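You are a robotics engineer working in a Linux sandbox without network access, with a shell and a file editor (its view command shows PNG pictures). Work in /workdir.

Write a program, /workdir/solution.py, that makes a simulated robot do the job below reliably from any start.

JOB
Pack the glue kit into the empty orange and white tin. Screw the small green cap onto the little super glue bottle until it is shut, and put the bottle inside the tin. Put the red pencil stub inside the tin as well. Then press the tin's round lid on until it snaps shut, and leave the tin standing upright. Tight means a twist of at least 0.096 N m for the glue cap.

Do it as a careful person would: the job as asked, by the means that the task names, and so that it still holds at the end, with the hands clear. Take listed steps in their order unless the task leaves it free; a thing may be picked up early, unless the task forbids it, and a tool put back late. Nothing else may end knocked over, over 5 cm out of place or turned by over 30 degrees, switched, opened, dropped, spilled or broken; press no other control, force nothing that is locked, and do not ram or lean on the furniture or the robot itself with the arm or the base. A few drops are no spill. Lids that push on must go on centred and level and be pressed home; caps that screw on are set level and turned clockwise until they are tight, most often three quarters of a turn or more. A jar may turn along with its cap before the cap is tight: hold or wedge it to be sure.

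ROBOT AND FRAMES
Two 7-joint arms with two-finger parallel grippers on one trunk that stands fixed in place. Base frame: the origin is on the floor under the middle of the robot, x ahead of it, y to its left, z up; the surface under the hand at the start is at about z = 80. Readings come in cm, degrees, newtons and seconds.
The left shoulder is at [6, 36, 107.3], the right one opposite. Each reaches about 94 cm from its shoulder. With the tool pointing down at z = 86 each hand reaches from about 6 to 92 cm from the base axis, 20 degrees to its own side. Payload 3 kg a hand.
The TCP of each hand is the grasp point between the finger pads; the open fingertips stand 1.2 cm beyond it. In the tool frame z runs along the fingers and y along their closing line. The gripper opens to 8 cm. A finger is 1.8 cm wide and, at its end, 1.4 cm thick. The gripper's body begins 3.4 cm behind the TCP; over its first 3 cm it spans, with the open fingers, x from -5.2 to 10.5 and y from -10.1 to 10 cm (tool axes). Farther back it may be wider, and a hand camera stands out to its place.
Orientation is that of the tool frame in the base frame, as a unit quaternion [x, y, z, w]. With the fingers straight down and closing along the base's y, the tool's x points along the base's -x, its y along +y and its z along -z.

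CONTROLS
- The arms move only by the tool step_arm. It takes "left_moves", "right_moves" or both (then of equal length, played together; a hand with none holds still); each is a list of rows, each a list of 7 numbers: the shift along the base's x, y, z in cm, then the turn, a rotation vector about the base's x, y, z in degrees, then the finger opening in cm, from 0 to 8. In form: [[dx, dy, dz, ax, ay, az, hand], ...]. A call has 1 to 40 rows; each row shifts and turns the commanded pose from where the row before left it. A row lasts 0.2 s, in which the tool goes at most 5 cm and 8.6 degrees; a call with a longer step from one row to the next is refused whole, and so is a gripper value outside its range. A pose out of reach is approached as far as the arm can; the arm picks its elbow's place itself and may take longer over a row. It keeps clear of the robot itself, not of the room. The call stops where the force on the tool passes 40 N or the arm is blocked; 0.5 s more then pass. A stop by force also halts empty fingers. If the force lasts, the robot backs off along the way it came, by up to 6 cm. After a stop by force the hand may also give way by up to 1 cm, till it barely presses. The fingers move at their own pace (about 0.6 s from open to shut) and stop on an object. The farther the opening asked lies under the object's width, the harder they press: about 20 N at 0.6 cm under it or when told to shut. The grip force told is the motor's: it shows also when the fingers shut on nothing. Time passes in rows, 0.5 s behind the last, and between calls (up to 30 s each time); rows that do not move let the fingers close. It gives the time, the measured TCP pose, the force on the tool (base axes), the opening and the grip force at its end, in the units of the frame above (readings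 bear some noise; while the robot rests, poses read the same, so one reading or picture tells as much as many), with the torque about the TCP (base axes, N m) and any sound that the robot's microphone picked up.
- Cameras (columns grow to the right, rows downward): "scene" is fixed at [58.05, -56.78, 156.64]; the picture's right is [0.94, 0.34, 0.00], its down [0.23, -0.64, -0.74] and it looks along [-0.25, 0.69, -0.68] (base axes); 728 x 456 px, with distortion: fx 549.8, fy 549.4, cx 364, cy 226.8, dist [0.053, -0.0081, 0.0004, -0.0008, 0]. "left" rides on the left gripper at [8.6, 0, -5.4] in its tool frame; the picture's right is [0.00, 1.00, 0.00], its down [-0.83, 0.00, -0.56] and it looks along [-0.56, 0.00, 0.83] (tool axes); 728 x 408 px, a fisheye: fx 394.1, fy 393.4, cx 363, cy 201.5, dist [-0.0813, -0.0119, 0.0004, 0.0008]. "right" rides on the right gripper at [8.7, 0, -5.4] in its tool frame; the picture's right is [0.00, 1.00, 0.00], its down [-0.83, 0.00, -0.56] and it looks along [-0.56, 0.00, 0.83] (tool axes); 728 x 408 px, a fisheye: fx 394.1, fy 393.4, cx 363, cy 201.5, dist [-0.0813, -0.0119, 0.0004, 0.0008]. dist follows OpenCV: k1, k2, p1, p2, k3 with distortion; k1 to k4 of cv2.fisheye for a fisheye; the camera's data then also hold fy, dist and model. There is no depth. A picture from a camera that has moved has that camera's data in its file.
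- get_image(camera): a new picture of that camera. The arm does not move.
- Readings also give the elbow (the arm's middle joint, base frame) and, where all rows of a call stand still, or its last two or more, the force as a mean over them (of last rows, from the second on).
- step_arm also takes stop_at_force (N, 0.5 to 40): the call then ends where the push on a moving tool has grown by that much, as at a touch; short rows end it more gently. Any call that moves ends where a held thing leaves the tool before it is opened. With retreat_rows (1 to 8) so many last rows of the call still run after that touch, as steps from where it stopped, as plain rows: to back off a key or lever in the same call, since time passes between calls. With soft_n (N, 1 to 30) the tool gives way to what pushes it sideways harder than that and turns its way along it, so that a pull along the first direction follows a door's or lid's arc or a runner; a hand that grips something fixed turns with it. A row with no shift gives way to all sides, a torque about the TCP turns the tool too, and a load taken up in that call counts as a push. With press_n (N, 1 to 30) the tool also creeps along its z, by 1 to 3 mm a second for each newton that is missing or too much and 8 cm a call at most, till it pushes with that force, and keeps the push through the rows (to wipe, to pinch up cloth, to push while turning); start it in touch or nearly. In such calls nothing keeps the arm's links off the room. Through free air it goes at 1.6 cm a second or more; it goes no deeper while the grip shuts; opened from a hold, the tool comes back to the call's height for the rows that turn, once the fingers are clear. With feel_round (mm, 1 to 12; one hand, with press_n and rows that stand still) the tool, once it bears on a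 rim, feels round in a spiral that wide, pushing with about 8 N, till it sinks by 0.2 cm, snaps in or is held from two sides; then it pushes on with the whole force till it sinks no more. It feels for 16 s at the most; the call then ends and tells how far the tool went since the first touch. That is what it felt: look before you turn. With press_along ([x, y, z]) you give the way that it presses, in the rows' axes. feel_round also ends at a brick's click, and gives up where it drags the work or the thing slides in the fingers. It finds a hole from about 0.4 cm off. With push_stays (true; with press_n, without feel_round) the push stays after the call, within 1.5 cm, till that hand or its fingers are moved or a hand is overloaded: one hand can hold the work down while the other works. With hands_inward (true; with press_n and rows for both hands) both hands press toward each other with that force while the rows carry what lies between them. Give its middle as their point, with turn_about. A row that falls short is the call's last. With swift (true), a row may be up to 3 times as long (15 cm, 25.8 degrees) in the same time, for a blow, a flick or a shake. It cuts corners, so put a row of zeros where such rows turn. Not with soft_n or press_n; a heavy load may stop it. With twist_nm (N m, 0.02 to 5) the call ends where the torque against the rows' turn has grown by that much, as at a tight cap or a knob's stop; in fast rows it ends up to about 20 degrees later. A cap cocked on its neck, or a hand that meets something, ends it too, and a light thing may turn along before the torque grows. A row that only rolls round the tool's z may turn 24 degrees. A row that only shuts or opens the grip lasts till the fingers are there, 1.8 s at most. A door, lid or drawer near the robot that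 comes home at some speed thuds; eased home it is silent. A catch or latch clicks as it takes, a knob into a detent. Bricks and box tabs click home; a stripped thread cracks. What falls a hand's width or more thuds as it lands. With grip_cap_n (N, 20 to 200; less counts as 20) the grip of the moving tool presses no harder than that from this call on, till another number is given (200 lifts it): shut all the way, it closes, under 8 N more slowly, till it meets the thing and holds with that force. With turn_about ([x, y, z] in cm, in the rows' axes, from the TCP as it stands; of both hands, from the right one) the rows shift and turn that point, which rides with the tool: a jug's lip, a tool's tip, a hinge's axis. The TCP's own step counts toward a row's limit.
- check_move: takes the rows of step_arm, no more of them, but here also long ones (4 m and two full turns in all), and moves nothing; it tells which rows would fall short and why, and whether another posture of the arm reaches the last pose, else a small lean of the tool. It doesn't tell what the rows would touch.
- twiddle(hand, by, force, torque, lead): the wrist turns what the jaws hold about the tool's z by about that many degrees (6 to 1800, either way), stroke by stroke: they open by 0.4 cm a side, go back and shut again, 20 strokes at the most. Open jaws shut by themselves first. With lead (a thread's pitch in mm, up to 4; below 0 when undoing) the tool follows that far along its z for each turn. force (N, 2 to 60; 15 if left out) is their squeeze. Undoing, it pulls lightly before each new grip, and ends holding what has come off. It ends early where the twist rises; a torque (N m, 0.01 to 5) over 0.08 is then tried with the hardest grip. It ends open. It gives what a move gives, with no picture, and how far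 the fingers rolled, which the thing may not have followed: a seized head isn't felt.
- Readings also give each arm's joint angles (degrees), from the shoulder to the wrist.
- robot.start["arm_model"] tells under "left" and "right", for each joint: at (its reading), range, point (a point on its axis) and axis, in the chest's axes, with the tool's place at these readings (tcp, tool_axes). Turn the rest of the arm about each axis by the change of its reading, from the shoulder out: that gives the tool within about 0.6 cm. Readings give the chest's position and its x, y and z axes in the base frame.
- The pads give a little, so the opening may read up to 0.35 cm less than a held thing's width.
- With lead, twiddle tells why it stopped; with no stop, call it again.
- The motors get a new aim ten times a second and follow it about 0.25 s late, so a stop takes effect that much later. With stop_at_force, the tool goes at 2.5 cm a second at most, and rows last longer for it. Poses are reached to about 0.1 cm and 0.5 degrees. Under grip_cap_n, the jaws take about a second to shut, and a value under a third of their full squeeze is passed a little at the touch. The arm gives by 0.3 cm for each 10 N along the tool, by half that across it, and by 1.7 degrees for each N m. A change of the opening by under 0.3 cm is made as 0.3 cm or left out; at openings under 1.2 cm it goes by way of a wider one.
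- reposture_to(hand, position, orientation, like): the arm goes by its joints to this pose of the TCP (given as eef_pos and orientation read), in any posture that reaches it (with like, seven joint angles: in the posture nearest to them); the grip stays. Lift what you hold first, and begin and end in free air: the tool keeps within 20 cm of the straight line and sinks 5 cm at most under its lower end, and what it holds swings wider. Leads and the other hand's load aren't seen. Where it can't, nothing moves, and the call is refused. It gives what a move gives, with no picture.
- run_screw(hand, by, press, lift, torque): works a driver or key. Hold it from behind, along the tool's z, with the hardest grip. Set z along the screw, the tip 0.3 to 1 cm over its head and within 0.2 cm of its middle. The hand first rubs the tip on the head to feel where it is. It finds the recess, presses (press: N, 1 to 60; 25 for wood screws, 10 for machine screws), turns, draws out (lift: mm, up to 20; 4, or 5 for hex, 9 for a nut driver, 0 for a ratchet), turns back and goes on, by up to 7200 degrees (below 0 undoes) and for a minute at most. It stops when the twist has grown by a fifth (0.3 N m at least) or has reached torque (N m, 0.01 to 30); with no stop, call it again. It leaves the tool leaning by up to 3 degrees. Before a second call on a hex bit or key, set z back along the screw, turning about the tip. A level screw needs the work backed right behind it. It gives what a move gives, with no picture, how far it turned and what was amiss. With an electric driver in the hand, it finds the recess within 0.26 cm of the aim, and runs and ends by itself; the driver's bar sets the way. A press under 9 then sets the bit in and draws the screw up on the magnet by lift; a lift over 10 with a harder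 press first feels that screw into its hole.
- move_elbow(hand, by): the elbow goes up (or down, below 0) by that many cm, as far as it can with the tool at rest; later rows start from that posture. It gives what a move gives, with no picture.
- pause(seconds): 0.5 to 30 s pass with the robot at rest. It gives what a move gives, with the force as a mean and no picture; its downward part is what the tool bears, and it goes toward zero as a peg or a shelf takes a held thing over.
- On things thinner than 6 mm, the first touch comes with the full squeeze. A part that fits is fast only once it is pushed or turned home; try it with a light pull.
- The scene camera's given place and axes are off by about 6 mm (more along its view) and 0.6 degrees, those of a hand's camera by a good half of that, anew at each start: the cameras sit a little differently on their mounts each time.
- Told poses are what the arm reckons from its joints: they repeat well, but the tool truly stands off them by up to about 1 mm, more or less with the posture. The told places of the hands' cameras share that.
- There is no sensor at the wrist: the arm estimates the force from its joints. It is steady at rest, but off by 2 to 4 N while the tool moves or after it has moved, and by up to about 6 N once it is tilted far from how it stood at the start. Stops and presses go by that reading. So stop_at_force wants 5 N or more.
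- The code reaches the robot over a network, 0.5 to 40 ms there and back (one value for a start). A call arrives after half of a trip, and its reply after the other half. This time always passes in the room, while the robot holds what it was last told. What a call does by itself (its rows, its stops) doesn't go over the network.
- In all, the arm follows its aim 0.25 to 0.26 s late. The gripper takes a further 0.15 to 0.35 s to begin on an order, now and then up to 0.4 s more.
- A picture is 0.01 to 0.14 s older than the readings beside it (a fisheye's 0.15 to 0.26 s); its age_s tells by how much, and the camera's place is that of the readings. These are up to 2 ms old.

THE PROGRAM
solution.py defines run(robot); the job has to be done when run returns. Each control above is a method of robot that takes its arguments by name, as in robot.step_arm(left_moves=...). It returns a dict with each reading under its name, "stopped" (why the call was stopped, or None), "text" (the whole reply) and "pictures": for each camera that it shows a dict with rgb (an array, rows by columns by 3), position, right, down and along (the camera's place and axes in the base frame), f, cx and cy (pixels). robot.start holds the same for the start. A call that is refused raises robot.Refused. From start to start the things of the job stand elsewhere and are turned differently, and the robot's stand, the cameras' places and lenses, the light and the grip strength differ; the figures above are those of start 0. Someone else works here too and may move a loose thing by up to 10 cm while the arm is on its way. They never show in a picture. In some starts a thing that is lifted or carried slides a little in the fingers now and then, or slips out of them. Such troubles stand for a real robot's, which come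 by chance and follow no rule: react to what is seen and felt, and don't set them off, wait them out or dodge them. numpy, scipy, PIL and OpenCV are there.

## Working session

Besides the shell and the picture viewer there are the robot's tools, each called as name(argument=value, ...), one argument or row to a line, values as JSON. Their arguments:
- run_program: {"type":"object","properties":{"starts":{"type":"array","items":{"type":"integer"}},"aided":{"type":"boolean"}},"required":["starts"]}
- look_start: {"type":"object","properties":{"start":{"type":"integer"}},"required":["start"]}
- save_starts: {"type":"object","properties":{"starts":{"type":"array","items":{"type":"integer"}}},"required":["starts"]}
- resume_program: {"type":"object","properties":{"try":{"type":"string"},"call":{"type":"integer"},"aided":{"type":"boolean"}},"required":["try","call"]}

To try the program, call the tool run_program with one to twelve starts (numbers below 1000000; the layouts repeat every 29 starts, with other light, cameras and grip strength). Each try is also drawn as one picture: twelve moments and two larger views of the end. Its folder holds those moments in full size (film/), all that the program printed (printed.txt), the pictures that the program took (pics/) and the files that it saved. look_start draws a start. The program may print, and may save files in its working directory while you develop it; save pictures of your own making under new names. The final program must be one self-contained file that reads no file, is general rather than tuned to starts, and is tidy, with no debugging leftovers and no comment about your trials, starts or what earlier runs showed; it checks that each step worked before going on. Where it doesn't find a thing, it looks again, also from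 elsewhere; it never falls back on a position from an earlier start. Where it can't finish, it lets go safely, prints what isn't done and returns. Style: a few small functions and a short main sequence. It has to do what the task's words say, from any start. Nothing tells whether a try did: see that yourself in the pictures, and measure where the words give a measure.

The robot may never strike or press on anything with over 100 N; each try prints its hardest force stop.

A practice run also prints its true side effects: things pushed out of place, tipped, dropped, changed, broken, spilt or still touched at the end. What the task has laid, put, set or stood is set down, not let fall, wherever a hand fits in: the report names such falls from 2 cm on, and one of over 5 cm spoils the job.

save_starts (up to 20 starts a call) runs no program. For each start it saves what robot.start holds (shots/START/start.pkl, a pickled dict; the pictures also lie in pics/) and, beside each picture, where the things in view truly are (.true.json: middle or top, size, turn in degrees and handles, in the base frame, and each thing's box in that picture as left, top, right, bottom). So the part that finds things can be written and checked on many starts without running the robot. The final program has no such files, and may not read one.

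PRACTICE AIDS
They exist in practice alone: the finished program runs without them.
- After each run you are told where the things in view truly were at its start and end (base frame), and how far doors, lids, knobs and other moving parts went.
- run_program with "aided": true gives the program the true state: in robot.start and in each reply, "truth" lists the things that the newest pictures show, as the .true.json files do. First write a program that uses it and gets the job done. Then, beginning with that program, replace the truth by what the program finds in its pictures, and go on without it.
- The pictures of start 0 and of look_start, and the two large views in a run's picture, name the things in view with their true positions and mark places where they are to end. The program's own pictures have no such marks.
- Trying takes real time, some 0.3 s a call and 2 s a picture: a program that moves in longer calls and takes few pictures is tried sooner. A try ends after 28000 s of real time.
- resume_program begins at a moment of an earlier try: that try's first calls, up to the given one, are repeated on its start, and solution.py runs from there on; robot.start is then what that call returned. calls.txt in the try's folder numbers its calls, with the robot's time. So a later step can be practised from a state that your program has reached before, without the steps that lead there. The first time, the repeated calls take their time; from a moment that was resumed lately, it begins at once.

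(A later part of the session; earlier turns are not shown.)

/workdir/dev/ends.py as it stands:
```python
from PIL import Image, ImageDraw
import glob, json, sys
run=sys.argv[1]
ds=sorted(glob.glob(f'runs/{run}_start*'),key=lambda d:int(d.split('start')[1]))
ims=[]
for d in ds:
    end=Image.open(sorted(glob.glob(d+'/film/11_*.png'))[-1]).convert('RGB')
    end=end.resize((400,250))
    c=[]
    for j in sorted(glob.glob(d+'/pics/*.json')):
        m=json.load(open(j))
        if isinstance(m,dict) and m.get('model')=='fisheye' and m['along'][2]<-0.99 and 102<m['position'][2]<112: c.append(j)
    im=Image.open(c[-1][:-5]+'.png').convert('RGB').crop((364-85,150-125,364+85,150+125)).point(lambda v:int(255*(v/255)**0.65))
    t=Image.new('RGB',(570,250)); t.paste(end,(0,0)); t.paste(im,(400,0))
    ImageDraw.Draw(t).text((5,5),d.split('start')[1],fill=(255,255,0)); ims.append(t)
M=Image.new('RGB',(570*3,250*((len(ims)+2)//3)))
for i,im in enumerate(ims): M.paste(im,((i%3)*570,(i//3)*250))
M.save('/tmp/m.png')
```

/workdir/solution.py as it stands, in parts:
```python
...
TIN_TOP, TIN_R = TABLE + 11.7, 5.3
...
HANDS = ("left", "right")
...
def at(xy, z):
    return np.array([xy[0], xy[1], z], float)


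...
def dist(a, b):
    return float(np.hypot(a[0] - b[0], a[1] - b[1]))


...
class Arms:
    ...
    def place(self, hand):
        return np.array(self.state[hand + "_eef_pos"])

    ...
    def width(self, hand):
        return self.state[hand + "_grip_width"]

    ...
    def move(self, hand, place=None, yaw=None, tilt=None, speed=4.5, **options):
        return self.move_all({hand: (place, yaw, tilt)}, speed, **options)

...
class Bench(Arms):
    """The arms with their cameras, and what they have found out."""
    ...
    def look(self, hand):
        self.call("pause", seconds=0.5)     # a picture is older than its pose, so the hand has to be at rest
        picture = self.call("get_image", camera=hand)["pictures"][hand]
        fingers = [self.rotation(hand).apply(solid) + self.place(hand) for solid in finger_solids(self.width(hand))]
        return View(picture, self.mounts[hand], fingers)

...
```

View /tmp/m.png

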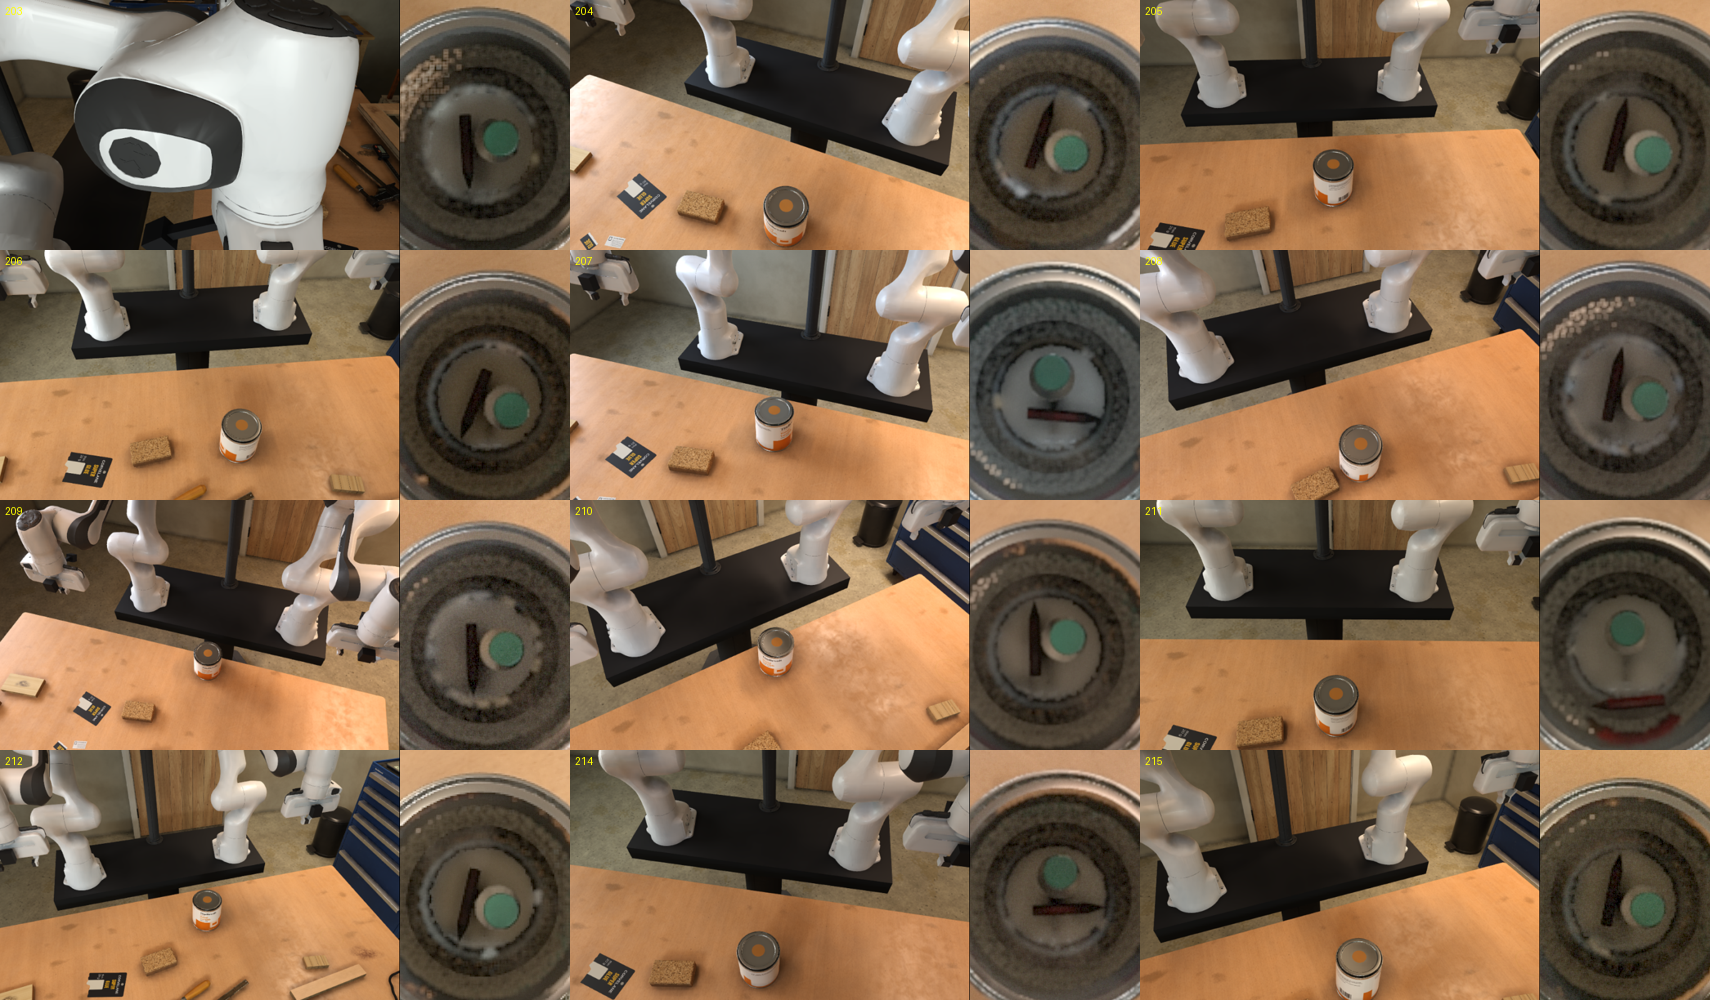

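run_program(
  starts=[216,217,227,228,229,230,231,218,219,220,221,222],
  aided=false,
)

```text
start 216: the program ran to its end; ended at 504 s after 376 calls; force stops 0; side effects: none; picture: runs/075_start216/film.png
truly, at the start (base frame, cm): super glue bottle middle [52.3, 44.3, 83.9], turned 132.0 degrees; wood varnish tin middle [39.8, -1.3, 85.8], turned -70.0 degrees; pencil stub middle [32.1, 10.6, 80.4], turned 43.0 degrees; glue cap middle [47.0, 30.0, 81.4], turned -90.0 degrees; sanding block middle [57.5, -7.0, 81.5], turned -82.0 degrees; bar clamp screw handle middle [71.4, 2.1, 81.3], turned to 0.0 degrees (shut -432.0, open 4032.0); bar clamp pad middle [75.6, -8.6, 81.3], slid to 0.0 (shut -0.3, open 2.8); bar clamp clutch lever middle [78.1, -2.9, 81.3], turned to -0.0 degrees (shut 0.0, open 14.0); bar clamp jaw middle [79.6, -4.1, 81.3], slid to 12.25 (shut 3.0, open 32.5)
truly, at the end (base frame, cm): wood varnish tin middle [46.0, 12.8, 85.8], turned -69.0 degrees; maple test piece middle [59.0, -53.5, 80.9], turned -86.0 degrees; lid middle [46.0, 12.8, 91.9], turned -89.0 degrees; 10 mm straight bit middle [69.0, -59.6, 83.1], turned -90.0 degrees; 13 mm straight bit middle [69.0, -63.2, 83.2], turned -50.0 degrees
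truly, parts that move: bar clamp screw handle turns from -432 (shut) to 4032 (open) degrees: 0 at the start, 0 to 0 on the way, 0 at the end; bar clamp pad slides from -3 (shut) to 28 (open) mm: 0 at the start, 0 to 0 on the way, 0 at the end; bar clamp clutch lever turns from 0 (shut) to 14 (open) degrees: -0 at the start, -0 to -0 on the way, -0 at the end; bar clamp jaw slides from 30 (shut) to 325 (open) mm: 122.5 at the start, 122.5 to 122.5 on the way, 122.5 at the end; caliper slider slides from 0 (shut) to 150 (open) mm: 0 at the start, 0 to 0 on the way, 0 at the end; caliper power button slides from 0 (shut) to 1 (open) mm: -0 at the start, -0 to -0 on the way, -0 at the end; caliper zero button slides from 0 (shut) to 1 (open) mm: -0 at the start, -0 to -0 on the way, -0 at the end

start 217: the program ran to its end; ended at 490 s after 334 calls; force stops 0; side effects: none; picture: runs/075_start217/film.png
truly, at the start (base frame, cm): super glue bottle middle [76.2, 32.3, 83.9], turned 170.0 degrees; wood varnish tin middle [41.9, 3.4, 85.8], turned 162.0 degrees; pencil stub middle [48.1, 18.5, 80.4], turned 148.0 degrees; sanding block middle [62.5, -7.0, 81.5], turned -82.0 degrees; lid middle [48.0, -18.0, 80.2], turned -90.0 degrees; glue cap middle [52.0, 30.0, 81.4], turned -90.0 degrees; bar clamp screw handle middle [76.4, 2.1, 81.3], turned to 0.0 degrees (shut -432.0, open 4032.0); torn glue card middle [65.6, -24.7, 80.0], turned -15.0 degrees
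truly, at the end (base frame, cm): wood varnish tin middle [52.0, 12.8, 85.8], turned 163.0 degrees; maple test piece middle [64.0, -53.5, 80.9], turned -86.0 degrees; lid middle [52.0, 12.8, 91.9], turned -91.0 degrees
truly, parts that move: bar clamp screw handle turns from -432 (shut) to 4032 (open) degrees: 0 at the start, 0 to 0 on the way, 0 at the end; bar clamp pad slides from -3 (shut) to 28 (open) mm: 0 at the start, 0 to 0 on the way, 0 at the end; bar clamp clutch lever turns from 0 (shut) to 14 (open) degrees: -0 at the start, -0 to -0 on the way, -0 at the end; bar clamp jaw slides from 30 (shut) to 325 (open) mm: 122.5 at the start, 122.5 to 122.5 on the way, 122.5 at the end; caliper slider slides from 0 (shut) to 150 (open) mm: 0 at the start, 0 to 0 on the way, 0 at the end; caliper power button slides from 0 (shut) to 1 (open) mm: -0 at the start, -0 to -0 on the way, -0 at the end; caliper zero button slides from 0 (shut) to 1 (open) mm: -0 at the start, -0 to -0 on the way, -0 at the end

start 227: the program ran to its end; ended at 492 s after 356 calls; force stops 0; side effects: none; picture: runs/075_start227/film.png
truly, at the start (base frame, cm): super glue bottle middle [68.4, 14.2, 83.9], turned -30.0 degrees; wood varnish tin middle [43.4, 14.0, 85.8], turned 4.0 degrees; pencil stub middle [47.8, -7.3, 80.4], turned -170.0 degrees; lid middle [53.0, -18.0, 80.2], turned -90.0 degrees; sanding block middle [67.5, -7.0, 81.5], turned -82.0 degrees; glue cap middle [57.0, 30.0, 81.4], turned -90.0 degrees; torn glue card middle [70.6, -24.7, 80.0], turned -15.0 degrees
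truly, at the end (base frame, cm): super glue bottle middle [44.0, 13.3, 84.3], turned 40.0 degrees; wood varnish tin middle [43.5, 14.1, 85.8], turned 4.0 degrees; lid middle [43.5, 14.1, 91.9], turned -90.0 degrees; glue cap middle [44.0, 13.3, 87.1], turned 95.0 degrees; maple test piece middle [69.0, -53.5, 80.9], turned -86.0 degrees
truly, parts that move: bar clamp screw handle turns from -432 (shut) to 4032 (open) degrees: 0 at the start, 0 to 0 on the way, 0 at the end; bar clamp pad slides from -3 (shut) to 28 (open) mm: 0 at the start, 0 to 0 on the way, 0 at the end; bar clamp clutch lever turns from 0 (shut) to 14 (open) degrees: -0 at the start, -0 to -0 on the way, -0 at the end; bar clamp jaw slides from 30 (shut) to 325 (open) mm: 122.5 at the start, 122.5 to 122.5 on the way, 122.5 at the end; caliper slider slides from 0 (shut) to 150 (open) mm: 0 at the start, 0 to 0 on the way, 0 at the end; caliper zero button slides from 0 (shut) to 1 (open) mm: -0 at the start, -0 to -0 on the way, -0 at the end; caliper power button slides from 0 (shut) to 1 (open) mm: -0 at the start, -0 to -0 on the way, -0 at the end

start 228: the program ran to its end; ended at 454 s after 303 calls; force stops 0; side effects: none; picture: runs/075_start228/film.png
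truly, at the start (base frame, cm): super glue bottle middle [64.2, 17.2, 83.9], turned -38.0 degrees; wood varnish tin middle [49.1, 13.7, 85.8], turned -81.0 degrees; pencil stub middle [47.4, 0.8, 80.4], turned -11.0 degrees; glue cap middle [52.0, 30.0, 81.4], turned -90.0 degrees; lid middle [48.0, -18.0, 80.2], turned -90.0 degrees; sanding block middle [62.5, -7.0, 81.5], turned -82.0 degrees
truly, at the end (base frame, cm): wood varnish tin middle [41.3, 18.8, 85.8], turned -84.0 degrees; lid middle [41.3, 18.8, 91.9], turned -91.0 degrees; glue cap middle [42.1, 18.2, 87.1], turned 148.0 degrees; maple test piece middle [64.0, -53.5, 80.9], turned -86.0 degrees
truly, parts that move: bar clamp screw handle turns from -432 (shut) to 4032 (open) degrees: 0 at the start, 0 to 0 on the way, 0 at the end; bar clamp pad slides from -3 (shut) to 28 (open) mm: 0 at the start, 0 to 0 on the way, 0 at the end; bar clamp clutch lever turns from 0 (shut) to 14 (open) degrees: -0 at the start, -0 to -0 on the way, -0 at the end; bar clamp jaw slides from 30 (shut) to 325 (open) mm: 122.5 at the start, 122.5 to 122.5 on the way, 122.5 at the end; caliper slider slides from 0 (shut) to 150 (open) mm: 0 at the start, 0 to 0 on the way, 0 at the end; caliper power button slides from 0 (shut) to 1 (open) mm: -0 at the start, -0 to -0 on the way, -0 at the end; caliper zero button slides from 0 (shut) to 1 (open) mm: -0 at the start, -0 to -0 on the way, -0 at the end

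start 229: the program ran to its end; ended at 688 s after 453 calls; force stops 0; side effects: none; picture: runs/075_start229/film.png
truly, at the start (base frame, cm): super glue bottle middle [46.8, -3.4, 83.9], turned -42.0 degrees; wood varnish tin middle [36.9, -10.4, 85.8], turned 6.0 degrees; pencil stub middle [55.1, -34.6, 80.4], turned -127.0 degrees; lid middle [48.0, -28.0, 80.2], turned -90.0 degrees; glue cap middle [52.0, 20.0, 81.4], turned -90.0 degrees
truly, at the end (base frame, cm): super glue bottle middle [39.5, 0.2, 84.3], turned 41.0 degrees; wood varnish tin middle [38.8, 0.8, 85.8], turned 8.0 degrees; maple test piece middle [64.0, -63.5, 80.9], turned -86.0 degrees; torn glue card middle [65.6, -34.7, 80.0], turned -15.0 degrees
truly, parts that move: bar clamp pad slides from -3 (shut) to 28 (open) mm: 0 at the start, 0 to 0 on the way, 0 at the end; bar clamp screw handle turns from -432 (shut) to 4032 (open) degrees: 0 at the start, 0 to 0 on the way, 0 at the end; bar clamp clutch lever turns from 0 (shut) to 14 (open) degrees: -0 at the start, -0 to -0 on the way, -0 at the end; bar clamp jaw slides from 30 (shut) to 325 (open) mm: 122.5 at the start, 122.5 to 122.5 on the way, 122.5 at the end; caliper slider slides from 0 (shut) to 150 (open) mm: 0 at the start, 0 to 0 on the way, 0 at the end
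Beginning pack_glue again because there is no free place for the tin.
Beginning pack_glue again because there is no free place for the tin.
Beginning pack_glue again because there is no free place for the tin.
Beginning pack_glue again because there is no free place for the tin.

start 230: the program ran to its end; ended at 468 s after 322 calls; force stops 0; side effects: none; picture: runs/075_start230/film.png
truly, at the start (base frame, cm): super glue bottle middle [50.6, 32.6, 83.9], turned 38.0 degrees; wood varnish tin middle [63.9, 20.0, 85.8], turned -93.0 degrees; pencil stub middle [57.7, 1.8, 80.4], turned -146.0 degrees; sanding block middle [62.5, -17.0, 81.5], turned -82.0 degrees; bar clamp screw handle middle [76.4, -7.9, 81.3], turned to 0.0 degrees (shut -432.0, open 4032.0); glue cap middle [52.0, 20.0, 81.4], turned -90.0 degrees
truly, at the end (base frame, cm): wood varnish tin middle [55.6, 21.1, 85.8], turned -92.0 degrees; lid middle [55.6, 21.1, 91.9], turned -91.0 degrees; maple test piece middle [64.0, -63.5, 80.9], turned -86.0 degrees; torn glue card middle [65.6, -34.7, 80.0], turned -15.0 degrees
truly, parts that move: bar clamp screw handle turns from -432 (shut) to 4032 (open) degrees: 0 at the start, 0 to 0 on the way, 0 at the end; bar clamp pad slides from -3 (shut) to 28 (open) mm: 0 at the start, 0 to 0 on the way, 0 at the end; bar clamp clutch lever turns from 0 (shut) to 14 (open) degrees: -0 at the start, -0 to -0 on the way, -0 at the end; bar clamp jaw slides from 30 (shut) to 325 (open) mm: 122.5 at the start, 122.5 to 122.5 on the way, 122.5 at the end; caliper slider slides from 0 (shut) to 150 (open) mm: 0 at the start, 0 to 0 on the way, 0 at the end; caliper power button slides from 0 (shut) to 1 (open) mm: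 -0 at the start, -0 to -0 on the way, -0 at the end; caliper zero button slides from 0 (shut) to 1 (open) mm: -0 at the start, -0 to -0 on the way, -0 at the end

start 231: the program ran to its end; ended at 432 s after 284 calls; force stops 0; side effects: none; picture: runs/075_start231/film.png
truly, at the start (base frame, cm): super glue bottle middle [61.5, 30.1, 83.9], turned 97.0 degrees; wood varnish tin middle [62.4, 9.4, 85.8], turned 122.0 degrees; pencil stub middle [39.6, 15.4, 80.4], turned 169.0 degrees; sanding block middle [67.5, -7.0, 81.5], turned -82.0 degrees; lid middle [53.0, -18.0, 80.2], turned -90.0 degrees; torn glue card middle [70.6, -24.7, 80.0], turned -15.0 degrees; glue cap middle [57.0, 30.0, 81.4], turned -90.0 degrees; card shim middle [83.5, -22.5, 80.0], turned -78.0 degrees; bar clamp pad middle [85.6, -8.6, 81.3], slid to 0.0 (shut -0.3, open 2.8); bar clamp screw handle middle [81.4, 2.1, 81.3], turned to 0.0 degrees (shut -432.0, open 4032.0)
truly, at the end (base frame, cm): wood varnish tin middle [62.5, 9.3, 85.8], turned 122.0 degrees; maple test piece middle [69.0, -53.5, 80.9], turned -86.0 degrees
truly, parts that move: bar clamp pad slides from -3 (shut) to 28 (open) mm: 0 at the start, 0 to 0 on the way, 0 at the end; bar clamp screw handle turns from -432 (shut) to 4032 (open) degrees: 0 at the start, 0 to 0 on the way, 0 at the end; bar clamp clutch lever turns from 0 (shut) to 14 (open) degrees: -0 at the start, -0 to -0 on the way, -0 at the end; bar clamp jaw slides from 30 (shut) to 325 (open) mm: 122.5 at the start, 122.5 to 122.5 on the way, 122.5 at the end; caliper slider slides from 0 (shut) to 150 (open) mm: 0 at the start, 0 to 0 on the way, 0 at the end; caliper zero button slides from 0 (shut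) to 1 (open) mm: -0 at the start, -0 to -0 on the way, -0 at the end; caliper power button slides from 0 (shut) to 1 (open) mm: -0 at the start, -0 to -0 on the way, -0 at the end

start 218: the program ran to its end; ended at 497 s after 324 calls; force stops 0; side effects: none; picture: runs/075_start218/film.png
truly, at the start (base frame, cm): super glue bottle middle [56.4, 7.7, 83.9], turned -33.0 degrees; wood varnish tin middle [48.3, 18.0, 85.8], turned 76.0 degrees; pencil stub middle [48.5, -26.4, 80.4], turned 18.0 degrees; sanding block middle [62.5, -7.0, 81.5], turned -82.0 degrees; glue cap middle [52.0, 30.0, 81.4], turned -90.0 degrees; torn glue card middle [65.6, -24.7, 80.0], turned -15.0 degrees; bar clamp pad middle [80.6, -8.6, 81.3], slid to 0.0 (shut -0.3, open 2.8); card shim middle [78.5, -22.5, 80.0], turned -78.0 degrees; bar clamp screw handle middle [76.4, 2.1, 81.3], turned to 0.0 degrees (shut -432.0, open 4032.0); lid middle [48.0, -18.0, 80.2], turned -90.0 degrees; bar clamp clutch lever middle [83.1, -2.9, 81.3], turned to -0.0 degrees (shut 0.0, open 14.0); bar clamp jaw middle [84.6, -4.1, 81.3], slid to 12.25 (shut 3.0, open 32.5); bar clamp middle [81.9, -0.8, 81.3], turned -69.0 degrees; card shim middle [81.0, -28.5, 80.0], turned -110.0 degrees
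truly, at the end (base frame, cm): wood varnish tin middle [41.3, 18.9, 85.8], turned 75.0 degrees; lid middle [41.5, 19.1, 91.9], turned -90.0 degrees; glue cap middle [41.9, 18.2, 87.1], turned 137.0 degrees; maple test piece middle [64.0, -53.5, 80.9], turned -86.0 degrees
truly, parts that move: bar clamp pad slides from -3 (shut) to 28 (open) mm: 0 at the start, 0 to 0 on the way, 0 at the end; bar clamp screw handle turns from -432 (shut) to 4032 (open) degrees: 0 at the start, 0 to 0 on the way, 0 at the end; bar clamp clutch lever turns from 0 (shut) to 14 (open) degrees: -0 at the start, -0 to -0 on the way, -0 at the end; bar clamp jaw slides from 30 (shut) to 325 (open) mm: 122.5 at the start, 122.5 to 122.5 on the way, 122.5 at the end; caliper slider slides from 0 (shut) to 150 (open) mm: 0 at the start, 0 to 0 on the way, 0 at the end
Beginning pack_pencil again because the pencil is not where it was.

start 219: the program ran to its end; ended at 456 s after 313 calls; force stops 0; side effects: none; picture: runs/075_start219/film.png
truly, at the start (base frame, cm): super glue bottle middle [72.2, 34.9, 83.9], turned -65.0 degrees; wood varnish tin middle [46.8, 19.1, 85.8], turned -57.0 degrees; pencil stub middle [40.7, 4.9, 80.4], turned -51.0 degrees; glue cap middle [52.0, 30.0, 81.4], turned -90.0 degrees; sanding block middle [62.5, -7.0, 81.5], turned -82.0 degrees; lid middle [48.0, -18.0, 80.2], turned -90.0 degrees
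truly, at the end (base frame, cm): wood varnish tin middle [40.1, 20.1, 85.8], turned -59.0 degrees; lid middle [40.1, 20.1, 91.9], turned -91.0 degrees; glue cap middle [40.8, 19.3, 87.1], turned 144.0 degrees; maple test piece middle [64.0, -53.5, 80.9], turned -86.0 degrees
truly, parts that move: bar clamp screw handle turns from -432 (shut) to 4032 (open) degrees: 0 at the start, 0 to 0 on the way, 0 at the end; bar clamp pad slides from -3 (shut) to 28 (open) mm: 0 at the start, 0 to 0 on the way, 0 at the end; bar clamp clutch lever turns from 0 (shut) to 14 (open) degrees: -0 at the start, -0 to -0 on the way, -0 at the end; bar clamp jaw slides from 30 (shut) to 325 (open) mm: 122.5 at the start, 122.5 to 122.5 on the way, 122.5 at the end; caliper slider slides from 0 (shut) to 150 (open) mm: 0 at the start, 0 to 0 on the way, 0 at the end; caliper power button slides from 0 (shut) to 1 (open) mm: -0 at the start, -0 to -0 on the way, -0 at the end; caliper zero button slides from 0 (shut) to 1 (open) mm: -0 at the start, -0 to -0 on the way, -0 at the end

start 220: the program ran to its end; ended at 811 s after 528 calls; force stops 0; side effects: none; picture: runs/075_start220/film.png
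truly, at the start (base frame, cm): super glue bottle middle [65.8, 6.8, 83.9], turned -138.0 degrees; wood varnish tin middle [45.5, 11.9, 85.8], turned 163.0 degrees; pencil stub middle [43.5, -29.5, 80.4], turned -175.0 degrees; glue cap middle [57.0, 25.0, 81.4], turned -90.0 degrees; pine spacer block middle [81.5, 40.0, 80.9], turned -10.0 degrees; sanding block middle [67.5, -12.0, 81.5], turned -82.0 degrees; torn glue card middle [70.6, -29.7, 80.0], turned -15.0 degrees; lid middle [53.0, -23.0, 80.2], turned -90.0 degrees
truly, at the end (base frame, cm): wood varnish tin middle [45.6, 11.8, 85.8], turned 163.0 degrees; lid middle [45.6, 11.8, 91.9], turned -89.0 degrees
truly, parts that move: bar clamp screw handle turns from -432 (shut) to 4032 (open) degrees: 0 at the start, 0 to 0 on the way, 0 at the end; bar clamp clutch lever turns from 0 (shut) to 14 (open) degrees: -0 at the start, -0 to -0 on the way, -0 at the end; bar clamp jaw slides from 30 (shut) to 325 (open) mm: 122.5 at the start, 122.5 to 122.5 on the way, 122.5 at the end; caliper power button slides from 0 (shut) to 1 (open) mm: -0 at the start, -0 to -0 on the way, -0 at the end; caliper zero button slides from 0 (shut) to 1 (open) mm: -0 at the start, -0 to -0 on the way, -0 at the end; caliper slider slides from 0 (shut) to 150 (open) mm: 0 at the start, 0 to 0 on the way, 0 at the end; bar clamp pad slides from -3 (shut) to 28 (open) mm: 0 at the start, 0 to 0 on the way, 0 at the end
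Beginning pack_glue again because a move ended early: stopped in row 5 (left hand): the held thing left the tool; the commanded pose is now the measured one.
Beginning pack_glue again because the cap had fallen over.
Beginning pack_glue again because a move ended early: stopped in row 6 (left hand): the held thing left the tool; the commanded pose is now the measured one.
Beginning pack_glue again because the cap had fallen over.

start 221: the program ran to its end; ended at 445 s after 303 calls; force stops 0; side effects: none; picture: runs/075_start221/film.png
truly, at the start (base frame, cm): super glue bottle middle [48.3, 37.8, 83.9], turned 97.0 degrees; wood varnish tin middle [48.1, 0.9, 85.8], turned 3.0 degrees; pencil stub middle [55.9, -6.1, 80.4], turned -79.0 degrees; sanding block middle [62.5, -12.0, 81.5], turned -82.0 degrees; bar clamp screw handle middle [76.4, -2.9, 81.3], turned to 0.0 degrees (shut -432.0, open 4032.0); bar clamp pad middle [80.6, -13.6, 81.3], slid to 0.0 (shut -0.3, open 2.8); bar clamp clutch lever middle [83.1, -7.9, 81.3], turned to -0.0 degrees (shut 0.0, open 14.0); bar clamp jaw middle [84.6, -9.1, 81.3], slid to 12.25 (shut 3.0, open 32.5); bar clamp middle [81.9, -5.8, 81.3], turned -68.0 degrees; torn glue card middle [65.6, -29.7, 80.0], turned -15.0 degrees; lid middle [48.0, -23.0, 80.2], turned -90.0 degrees; card shim middle [78.5, -27.5, 80.0], turned -78.0 degrees; glue cap middle [52.0, 25.0, 81.4], turned -90.0 degrees
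truly, at the end (base frame, cm): wood varnish tin middle [48.5, 8.0, 85.8], turned 3.0 degrees; maple test piece middle [64.0, -58.5, 80.9], turned -86.0 degrees
truly, parts that move: bar clamp screw handle turns from -432 (shut) to 4032 (open) degrees: 0 at the start, 0 to 0 on the way, 0 at the end; bar clamp pad slides from -3 (shut) to 28 (open) mm: 0 at the start, 0 to 0 on the way, 0 at the end; bar clamp clutch lever turns from 0 (shut) to 14 (open) degrees: -0 at the start, -0 to -0 on the way, -0 at the end; bar clamp jaw slides from 30 (shut) to 325 (open) mm: 122.5 at the start, 122.5 to 122.5 on the way, 122.5 at the end; caliper slider slides from 0 (shut) to 150 (open) mm: 0 at the start, 0 to 0 on the way, 0 at the end; caliper power button slides from 0 (shut) to 1 (open) mm: -0 at the start, -0 to -0 on the way, -0 at the end; caliper zero button slides from 0 (shut) to 1 (open) mm: -0 at the start, -0 to -0 on the way, -0 at the end

start 222: the program ran to its end; ended at 450 s after 316 calls; force stops 0; side effects: none; picture: runs/075_start222/film.png
truly, at the start (base frame, cm): super glue bottle middle [69.2, 26.7, 83.9], turned 66.0 degrees; wood varnish tin middle [37.4, 11.3, 85.8], turned 42.0 degrees; pencil stub middle [36.2, -31.3, 80.4], turned -81.0 degrees; sanding block middle [62.5, -17.0, 81.5], turned -82.0 degrees; bar clamp screw handle middle [76.4, -7.9, 81.3], turned to 0.0 degrees (shut -432.0, open 4032.0); lid middle [48.0, -28.0, 80.2], turned -90.0 degrees; glue cap middle [52.0, 20.0, 81.4], turned -90.0 degrees; bar clamp pad middle [80.6, -18.6, 81.3], slid to 0.0 (shut -0.3, open 2.8); bar clamp clutch lever middle [83.1, -12.9, 81.3], turned to -0.0 degrees (shut 0.0, open 14.0)
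truly, at the end (base frame, cm): super glue bottle middle [37.6, 10.0, 84.3], turned 106.0 degrees; wood varnish tin middle [37.4, 11.3, 85.8], turned 42.0 degrees; lid middle [37.4, 11.3, 91.9], turned -91.0 degrees; maple test piece middle [64.0, -63.5, 80.9], turned -86.0 degrees; torn glue card middle [65.6, -34.7, 80.0], turned -15.0 degrees
truly, parts that move: bar clamp screw handle turns from -432 (shut) to 4032 (open) degrees: 0 at the start, 0 to 0 on the way, 0 at the end; bar clamp pad slides from -3 (shut) to 28 (open) mm: 0 at the start, 0 to 0 on the way, 0 at the end; bar clamp clutch lever turns from 0 (shut) to 14 (open) degrees: -0 at the start, -0 to -0 on the way, -0 at the end; bar clamp jaw slides from 30 (shut) to 325 (open) mm: 122.5 at the start, 122.5 to 122.5 on the way, 122.5 at the end; caliper slider slides from 0 (shut) to 150 (open) mm: 0 at the start, 0 to 0 on the way, 0 at the end
```

```bash
cd /workdir && python3 dev/ends.py 075; tail -32 runs/075_start218/calls.txt | tr '\n' ';'; echo; ls runs/075_start218/pics | grep png | tail -8 | tr '\n' ' '; cat dev/hooks.py | head -80
```

```text
293 441.1 s pause;294 441.2 s get_image;295 442.2 s step_arm;296 445.2 s step_arm;297 447.7 s step_arm;298 448.5 s step_arm;299 450.6 s step_arm;300 453.2 s step_arm;301 458.7 s step_arm;302 459.7 s pause;303 459.8 s get_image;304 460.9 s pause;305 460.9 s get_image;306 462.4 s step_arm;307 463.5 s step_arm;308 465.2 s step_arm;309 466.3 s step_arm;310 467.2 s step_arm;311 468.9 s step_arm;312 471.8 s step_arm;313 472.6 s step_arm;314 473.6 s pause;315 473.6 s get_image;316 476.8 s step_arm;317 477.6 s step_arm;318 478.6 s pause;319 478.6 s get_image;320 482.4 s step_arm;321 491.3 s step_arm;322 492.2 s step_arm;323 493.3 s step_arm;324 497.2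 s step_arm;
314_right.png 319_right.png 327_right.png 333_right.png 343_left.png 345_right.png 356_right.png 360_right.png 

# ---- development hooks
import pickle, sys, traceback, time
_log=open('log.txt','w'); _B=[]; SH=[]; TR={}
_N={'cap':'glue cap','bottle':'super glue bottle','tin':'wood varnish tin','lid':'lid','pencil':'pencil stub'}
def _f(x):
    if isinstance(x,(np.ndarray,list,tuple)):
        try: return str(np.round(np.array(x,float),2).tolist())
        except Exception: return str(x)
    return f'{x:.2f}' if isinstance(x,float) else str(x)[:170]
def note(*a):
    _log.write((f"{_B[0].state['t']:.0f} " if _B else '')+' '.join(map(_f,a))+'\n'); _log.flush()
    if str(a[0]).startswith('TROUBLE'):
        b=_B[0]; note('   at',_stack(traceback.extract_tb(a[1].__traceback__)),b.place('left'),b.width('left'),b.place('right'),b.width('right'),b.sounds[-40:],len(SH),'call',_n[0]); b.sounds=''
        if 'reach' in str(a[1]): note('     joints',b.state['left_joint angles'],b.state['right_joint angles'],b.state['text'].split('chest axes')[1][55:].replace('\n',' | '))
def _stack(fr): return '>'.join(f.name for f in fr if f.name not in('run','attempt','_run','w','<module>','<listcomp>','<lambda>','<genexpr>','_look','_call'))[-70:]
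def _truth(n):
    t=TR.get(_N[n.split()[-1]]); return t and np.array([*t['centre'][:2],t['foot_top_z'][0]])
_call0=Arms.call; _n=[0]
def _call(self,control,**k):
    if not _B: _B.append(self)
    _was=self.state.get(k.get('hand','')+'_joint angles')
    try: r=_call0(self,control,**k)
    except Trouble as t: note('REFUSED',t); raise
    pass; _n[0]+=1; self.seen=[t['name'] for t in r.get('truth',[])] if control=='get_image' else getattr(self,'seen',[])
    if r.get('stopped') and ('40' in str(r['stopped']) or k.get('stop_at_force',0)>20): note('STOP',_stack(traceback.extract_stack()),str(r['stopped'])[:90],r['left_force'],r['right_force'],'call',_n[0])
    if 'heard' in r['text']: note('HEARD',[l for l in r['text'].splitlines() if 'heard' in l][0],_stack(traceback.extract_stack()),'call',_n[0])
    if control=='reposture_to': note('REPOSTURE',k['hand'],_was,r[k['hand']+'_joint angles'],r.get('stopped'),_stack(traceback.extract_stack()))
    if 'out of reach' in r['text']: note('SHORT',[l for l in r['text'].splitlines() if 'out of reach' in l][0][:12],[l for l in r['text'].splitlines() if 'out of reach' in l][0][58:],_stack(traceback.extract_stack()),'call',_n[0])
    if control=='get_image': TR.update({t['name']:t for t in r.get('truth',[])})
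    return r
Arms.call=_call
_look0=Bench.look
def _look(self,hand):
    v=_look0(self,hand); p={k:x for k,x in v.picture.items() if k!='rgb'}; st=[f.name for f in traceback.extract_stack()[:-1] if not f.name.startswith(('<','_')) and f.name!='w']
    p.update(png=cv2.imencode('.png',v.picture['rgb'])[1],tag='/'.join(st[-2:]),truth={k:TR.get(x) for k,x in _N.items()},seen=[k for k,x in _N.items() if x in self.seen],cam=hand,tcp=self.place(hand),quat=self.state[hand+'_orientation'],width=self.width(hand),mount=self.mounts[hand].copy(),t=self.state['t'],call=_n[0])
    SH.append(p); return v
Bench.look=_look
def _wrap(owner,name,after):
    f=getattr(owner,name) if owner else globals()[name]
    def w(*a,**k):
        r=f(*a,**k)
        try: after(r,*a,**k)
        except Exception as e: note('hook failed',name,repr(e))
        return r
    setattr(owner,name,w) if owner else globals().__setitem__(name,w)
def _err(n,p):
    t=_truth(n); return '' if t is None else 'err '+_f(p-t)
_wrap(Bench,'survey',lambda r,b,*a:note('survey',len(SH),'call',_n[0],'; '.join(f"{n} {np.round(p[:2]).astype(int).tolist()} {'' if _truth(n) is None else round(dist(p,_truth(n)),1)}" for n,p in b.where.items())))
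_wrap(Bench,'calibrate',lambda r,b,h,n,v:note('calib',h,b.mounts[h],_err(n,b.where[n])))
_wrap(Bench,'in_tin',lambda r,b,t:note('in_tin',t,r))
_wrap(Arms,'take',lambda r,b,h,n,**k:note('take',h,n,b.width(h),b.state[h+'_grip_force'],'call',_n[0]) if not k else None)
_wrap(Arms,'touch',lambda r,b,h,z,**k:note('  touch',h,r,b.place(h)))
_wrap(None,'move_tin',lambda r,b,g:note('tin moved',g,b.where['tin'],_err('tin',b.where['tin'])))
_wrap(None,'held_cap',lambda r,b,v,e:note('  held',b.rotation('left').inv().apply(r-b.place('left')),'off',b.rotation('left').inv().apply(r-b.where.get('bottle',r))[:2],_err('cap',r)))
_wrap(None,'hanging_bottle',lambda r,b,v:note('  hanging',b.rotation('left').inv().apply(r[0]-b.place('left')),((b.rotation('left')*FLIP).inv()*r[1]).as_rotvec(degrees=True)[:2],'' if 'super glue bottle' not in TR else 'err '+_f(r[0]+r[1].apply(3.9*UP)-TR['super glue bottle']['centre'])))
_wrap(None,'move_bottle',lambda r,b:note('bottle moved',b.where['bottle'],_err('bottle',b.where['bottle'])))
def _lid(b):
    l,t=TR.get('lid'),TR.get('wood varnish tin'); return (np.subtract(l['centre'],t['centre'])[:2],l['foot_top_z'][0],l['tilt']) if l and t else ()
_wrap(None,'lid_offset',lambda r,b,h:note('   true',*_lid(b)))
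_wrap(None,'press_lid',lambda r,b:(b.look(max(HANDS,key=lambda h:-dist(b.place(h),b.where['laid lid']))),note('shut',*_lid(b))))
_lg0=let_go
def let_go(b):
    try: return _lg0(b)
    except Trouble as t: note('TROUBLE in let_go',t); raise
_wrap(None,'release_lid',lambda r,b:note('released'))
_wrap(None,'carry',lambda r,b,g,s:note('  touch carry',between(b),g[2],b.state['left_force'],b.state['right_force']) if s<0.5 else None)
_run=run
attempt.__defaults__=(5,)
def run(robot):
    if 'arm_model' not in robot.start: robot.start['arm_model']={h:{'point':[[6,36*SIDE[h],0]]} for h in HANDS}
    try: globals().get('dev_run',_run)(robot); note('end')
    except Exception: note('ERROR'); _log.write(traceback.format_exc()[-600:]+_B[0].state['text']); _log.flush(); print('ERROR')
    finally: pickle.dump(SH,open('shots.pkl','wb'))
```

View /tmp/m.png

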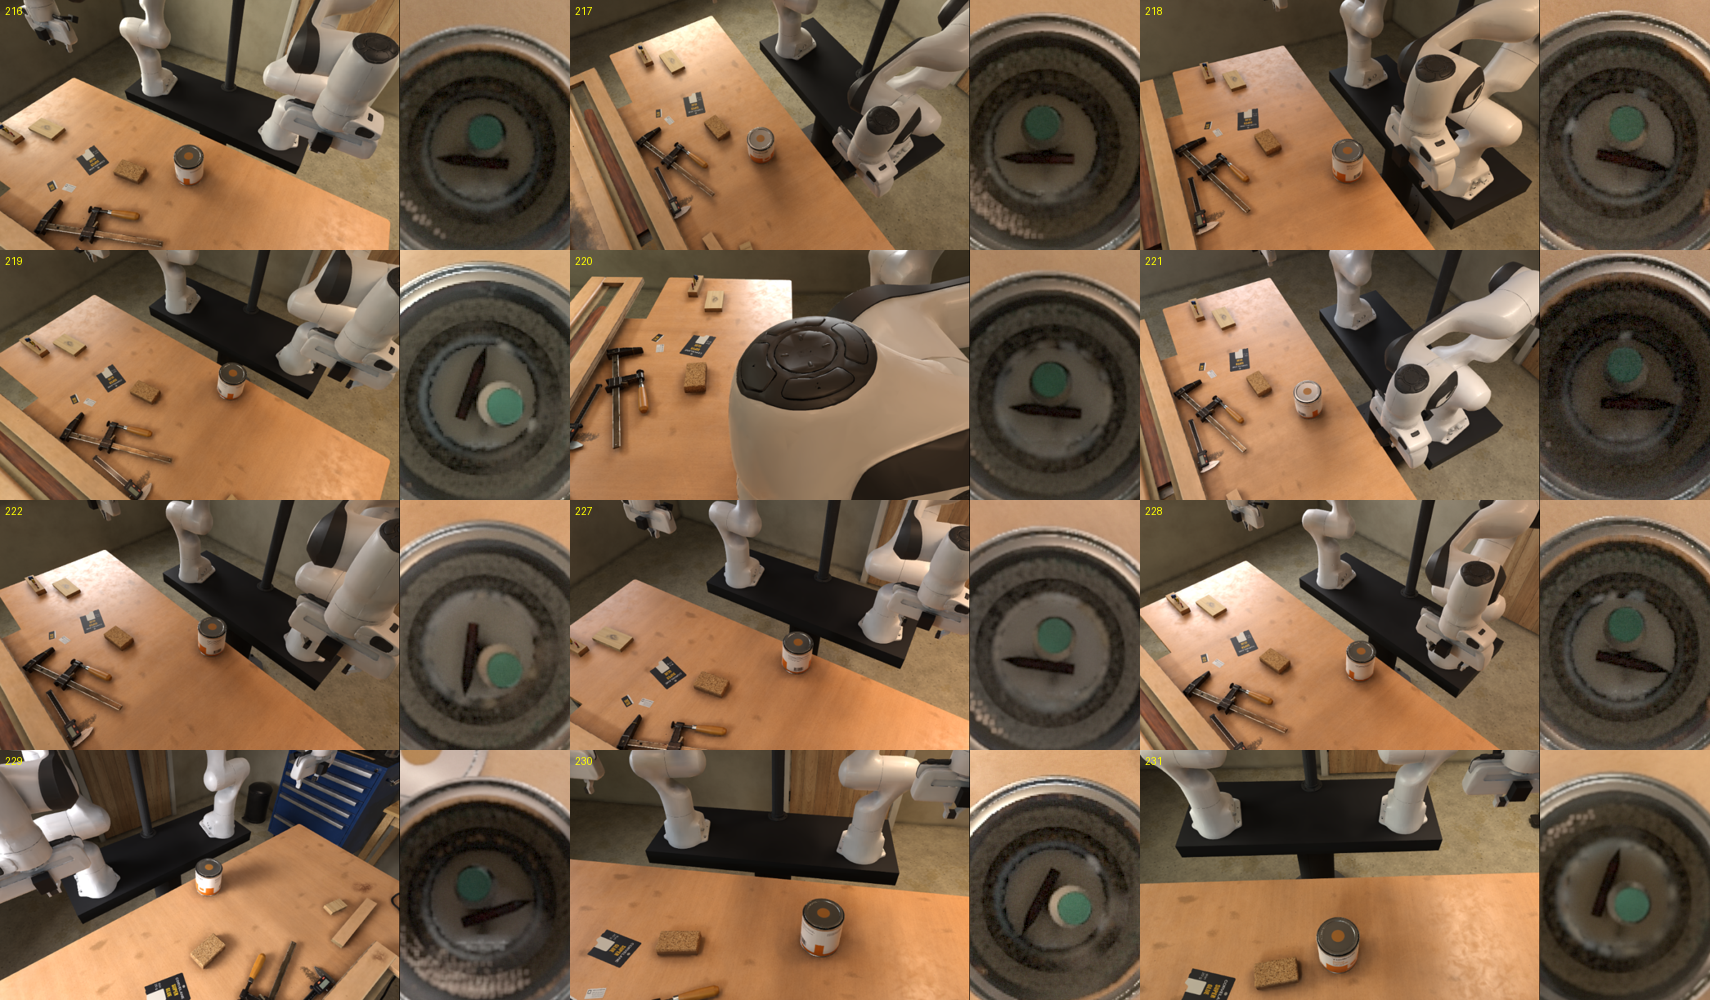

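```bash
cd /workdir && cp solution.py dev/clean_075.py && mkdir -p dev/src_075 && cp src/*.py dev/src_075/ && cat dev/mk.sh && ls dev && cat > dev/t218.py <<'E'
def show(b,tag):
    for t in TR.values():
        if t['name'] in ('lid','wood varnish tin'): print(tag,t['name'],t['centre'],t['foot_top_z'],t['tilt'])
def dev_run(robot):
    b=Bench(robot); b.opening['left']=b.width('left'); b.opening['right']=b.width('right')
    hand=min(HANDS,key=lambda h:dist(b.place(h),[41.3,18.9]))
    print(hand,b.place(hand))
    b.opening[hand]=0.0
    b.move(hand,at([41.3,18.9],TIN_TOP+7),0.0,0.0)
    b.look(hand); show(b,'after')
    b.move(hand,at([41.3-12,18.9],TIN_TOP+4),0.0,0.0)
    b.look(hand); show(b,'after')
E
dev/mk.sh dev/t218.py
```

```text
#!/bin/bash
# builds solution.py with development hooks (and an optional dev script)
cd /workdir; cat src/[a-f]_*.py dev/hooks.py $1 > solution.py; python3 -m pyflakes solution.py 2>/dev/null | head; python3 -c "import ast;ast.parse(open('solution.py').read())"
base.py
cache
cam.py
clean_049.py
clean_073.py
clean_075.py
det.py
dims.py
drop.py
e1.py
e10.py
e11.py
e12.py
e13.py
e2.py
e3.py
e4.py
e5.py
e6.py
e7.py
e8.py
e9.py
ed.py
elbow_test.py
ends.py
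final.sh
grid_test.py
hooks.py
intin.py
intin2.py
intin3.py
intin4.py
last.sh
lg.sh
lidsign.py
lift_test.py
margins.py
mk.sh
mm2.pkl
mont.py
monte.py
nudge_test.py
p1.py
p2.py
plan.py
pm.sh
press2.py
press_test.py
rep_test.py
rim_test.py
sh.py
snap.py
snap2.py
snap3.py
snap4.py
snap5.py
src_049
src_073
src_075
stages.py
t1.py
t10.py
t11.py
t12.py
t13.py
t14.py
t15.py
t16.py
t17.py
t18.py
t19.py
t2.py
t20.py
t3.py
t4.py
t5.py
t6.py
t7.py
t8.py
t9.py
tinsign.py
util.py
v.py
wiggle_test.py
```

resume_program(
  try="075_start218",
  call=322,
  aided=true,
)

```text
start 218: the program ran to its end; ended at 497 s after 6 calls; force stops 0; side effects: none; picture: runs/076_start218/film.png
truly, at the start (base frame, cm): super glue bottle middle [56.4, 7.7, 83.9], turned -33.0 degrees; wood varnish tin middle [48.3, 18.0, 85.8], turned 76.0 degrees; pencil stub middle [48.5, -26.4, 80.4], turned 18.0 degrees; sanding block middle [62.5, -7.0, 81.5], turned -82.0 degrees; glue cap middle [52.0, 30.0, 81.4], turned -90.0 degrees; torn glue card middle [65.6, -24.7, 80.0], turned -15.0 degrees; bar clamp pad middle [80.6, -8.6, 81.3], slid to 0.0 (shut -0.3, open 2.8); card shim middle [78.5, -22.5, 80.0], turned -78.0 degrees; bar clamp screw handle middle [76.4, 2.1, 81.3], turned to 0.0 degrees (shut -432.0, open 4032.0); lid middle [48.0, -18.0, 80.2], turned -90.0 degrees; bar clamp clutch lever middle [83.1, -2.9, 81.3], turned to -0.0 degrees (shut 0.0, open 14.0); bar clamp jaw middle [84.6, -4.1, 81.3], slid to 12.25 (shut 3.0, open 32.5); bar clamp middle [81.9, -0.8, 81.3], turned -69.0 degrees; card shim middle [81.0, -28.5, 80.0], turned -110.0 degrees
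truly, at the end (base frame, cm): super glue bottle middle [41.9, 18.2, 84.3], turned 39.0 degrees; wood varnish tin middle [41.3, 18.9, 85.8], turned 75.0 degrees; pencil stub middle [39.8, 18.9, 80.8], turned -135.0 degrees; lid middle [41.5, 19.1, 91.9], turned -90.0 degrees; glue cap middle [41.9, 18.2, 87.1], turned 137.0 degrees; sanding block middle [62.5, -7.0, 81.5], turned -82.0 degrees
truly, parts that move: bar clamp pad slides from -3 (shut) to 28 (open) mm: 0 at the start, 0 to 0 on the way, 0 at the end; bar clamp screw handle turns from -432 (shut) to 4032 (open) degrees: 0 at the start, 0 to 0 on the way, 0 at the end; bar clamp clutch lever turns from 0 (shut) to 14 (open) degrees: -0 at the start, -0 to -0 on the way, -0 at the end; bar clamp jaw slides from 30 (shut) to 325 (open) mm: 122.5 at the start, 122.5 to 122.5 on the way, 122.5 at the end; caliper slider slides from 0 (shut) to 150 (open) mm: 0 at the start, 0 to 0 on the way, 0 at the end
right [41.33 18.91 96.94]
after wood varnish tin [41.3, 18.9, 85.8] [80.0, 91.7] 0
after lid [41.5, 19.1, 91.9] [91.7, 92.0] 0
after wood varnish tin [41.3, 18.9, 85.8] [80.0, 91.7] 0
after lid [41.5, 19.1, 91.9] [91.7, 92.0] 0
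```

```bash
cd /workdir && cat dev/lift_test.py; echo ------; cat dev/grid_test.py; echo ------; cat dev/rep_test.py; echo -----; for r in 05 06 07; do for d in runs/${r}*_start*; do if [ -f $d/log.txt ]; then n=$(grep -c -E "^[0-9]+ (shut|RESULT|after)" $d/log.txt); fi; done; done; grep -h -E "^[0-9]+ shut" runs/*/log.txt | cut -d' ' -f2- | sort | uniq -c | sort -rn
```

```text
def show(robot, tag):
    r = robot.get_image(camera="left")
    T = {t["name"]: t for t in r["truth"]}
    l, t = T.get("lid"), T.get("wood varnish tin")
    print(tag, l["centre"], l["foot_top_z"], l["yaw"], "tin", t["centre"], t["foot_top_z"], t["yaw"])
def run(robot):
    robot.start['arm_model']={h:{'point':[[6,36*SIDE[h],0]]} for h in HANDS}
    b = Arms(robot)
    lid = np.array([55.7, 21.3, 0])
    b.rise("left", 100)
    b.move("left", at(lid, 100) + 14 * heading(90), 0.0)
    beside(b, lid, 100, 14)
    beside(b, lid, TIN_TOP + FINGER + 0.2, LID_REACH, speed=1)
    print(b.place("left"), b.place("right"))
    show(robot, "before")
    inward = (dist(b.place("left"), b.place("right")) - LID_GRIP) / 2
    b.shift({hand: -SIDE[hand] * inward * heading(90) for hand in HANDS}, 0.17)
    print(b.place("left"), b.place("right"), b.state["left_force"], b.state["right_force"])
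    show(robot, "squeezed")
    carry(b, between(b) + 1.5 * UP, 0.3)
    print(b.place("left"), b.place("right"), b.state["left_force"], b.state["right_force"], b.sounds)
    show(robot, "lifted")
    carry(b, between(b) - 1.4 * UP, 0.3)
    release_lid(b)
    show(robot, "after")
    print(b.sounds)
------

def dev_run(robot):
    b = Bench(robot)
    b.park_both()
    for lid in ([48, -18], [53, -28], [40, -33], [60, -12]):
        lid = at(lid, 80)
        b.park_both()
        b.move("right", at(lid, TRAVEL + 3) - 14 * heading(90), 0.0)
        beside(b, lid, TRAVEL + 3, 14)
        print("lid", lid, b.state["left_joint angles"], b.state["right_joint angles"])
        for x in range(32, 76, 6):
            line = ""
            for y in range(-24, 32, 4):
                tin = np.array([x, y, 80.])
                if not tin_suits(b, tin, (), 0): line += " "; continue
                rows = {}
                for h in HANDS:
                    pts = [b.place(h)] + [at(m, z) + heading(90) * SIDE[h] * 10.3 for m, z in ((lid, 81.3), (lid, 95.7), (tin, 95.7), (tin, 93.3))]
                    rows[h + "_moves"] = [[*np.round(d, 3).tolist(), 0, 0, 0, 8] for d in np.diff(pts, axis=0)]
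                t = robot.check_move(**rows)["text"]
                line += "." if "every row" in t else "M" if "meet" in t else "X"
            print(x, "|" + line + "|")
------

def post(b, tag):
    print(tag, b.state["t"], *[(b.place(h).round(1).tolist(), b.state[h + "_elbow"], b.state[h + "_joint angles"]) for h in HANDS], sep="\n    ")
    for l in b.state["text"].splitlines():
        if "reach" in l or "elbow went" in l: print("   !!", l)
def run(robot):
    robot.start['arm_model']={h:{'point':[[6,36*SIDE[h],0]]} for h in HANDS}
    b = Arms(robot)
    for h in HANDS: b.park(h)
    post(b, "parked")
    for h in HANDS:
        try:
            r = b.call("reposture_to", hand=h, position=b.state[h + "_eef_pos"], orientation=b.state[h + "_orientation"], like=[0, -40, 0, 140, 0, 80, 0])
            post(b, "reposture " + h); print(r["text"][-200:], r["stopped"])
        except Trouble as t: print(t)
    lid = np.array([53, -23, 80.])
    b.move("right", at(lid, TRAVEL + 3) - 14 * heading(90), 0.0)
    beside(b, lid, TRAVEL + 3, 14)
    beside(b, lid, TRAVEL - 3, LID_REACH); post(b, "beside")
    for h in HANDS: b.park(h)
    post(b, "parked")
-----
     47 shut [0.0, 0.0] 91.80 0
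      1 shut [0.1, 0.0] 91.90 0
      1 shut [0.0, -0.1] 91.90 0
```

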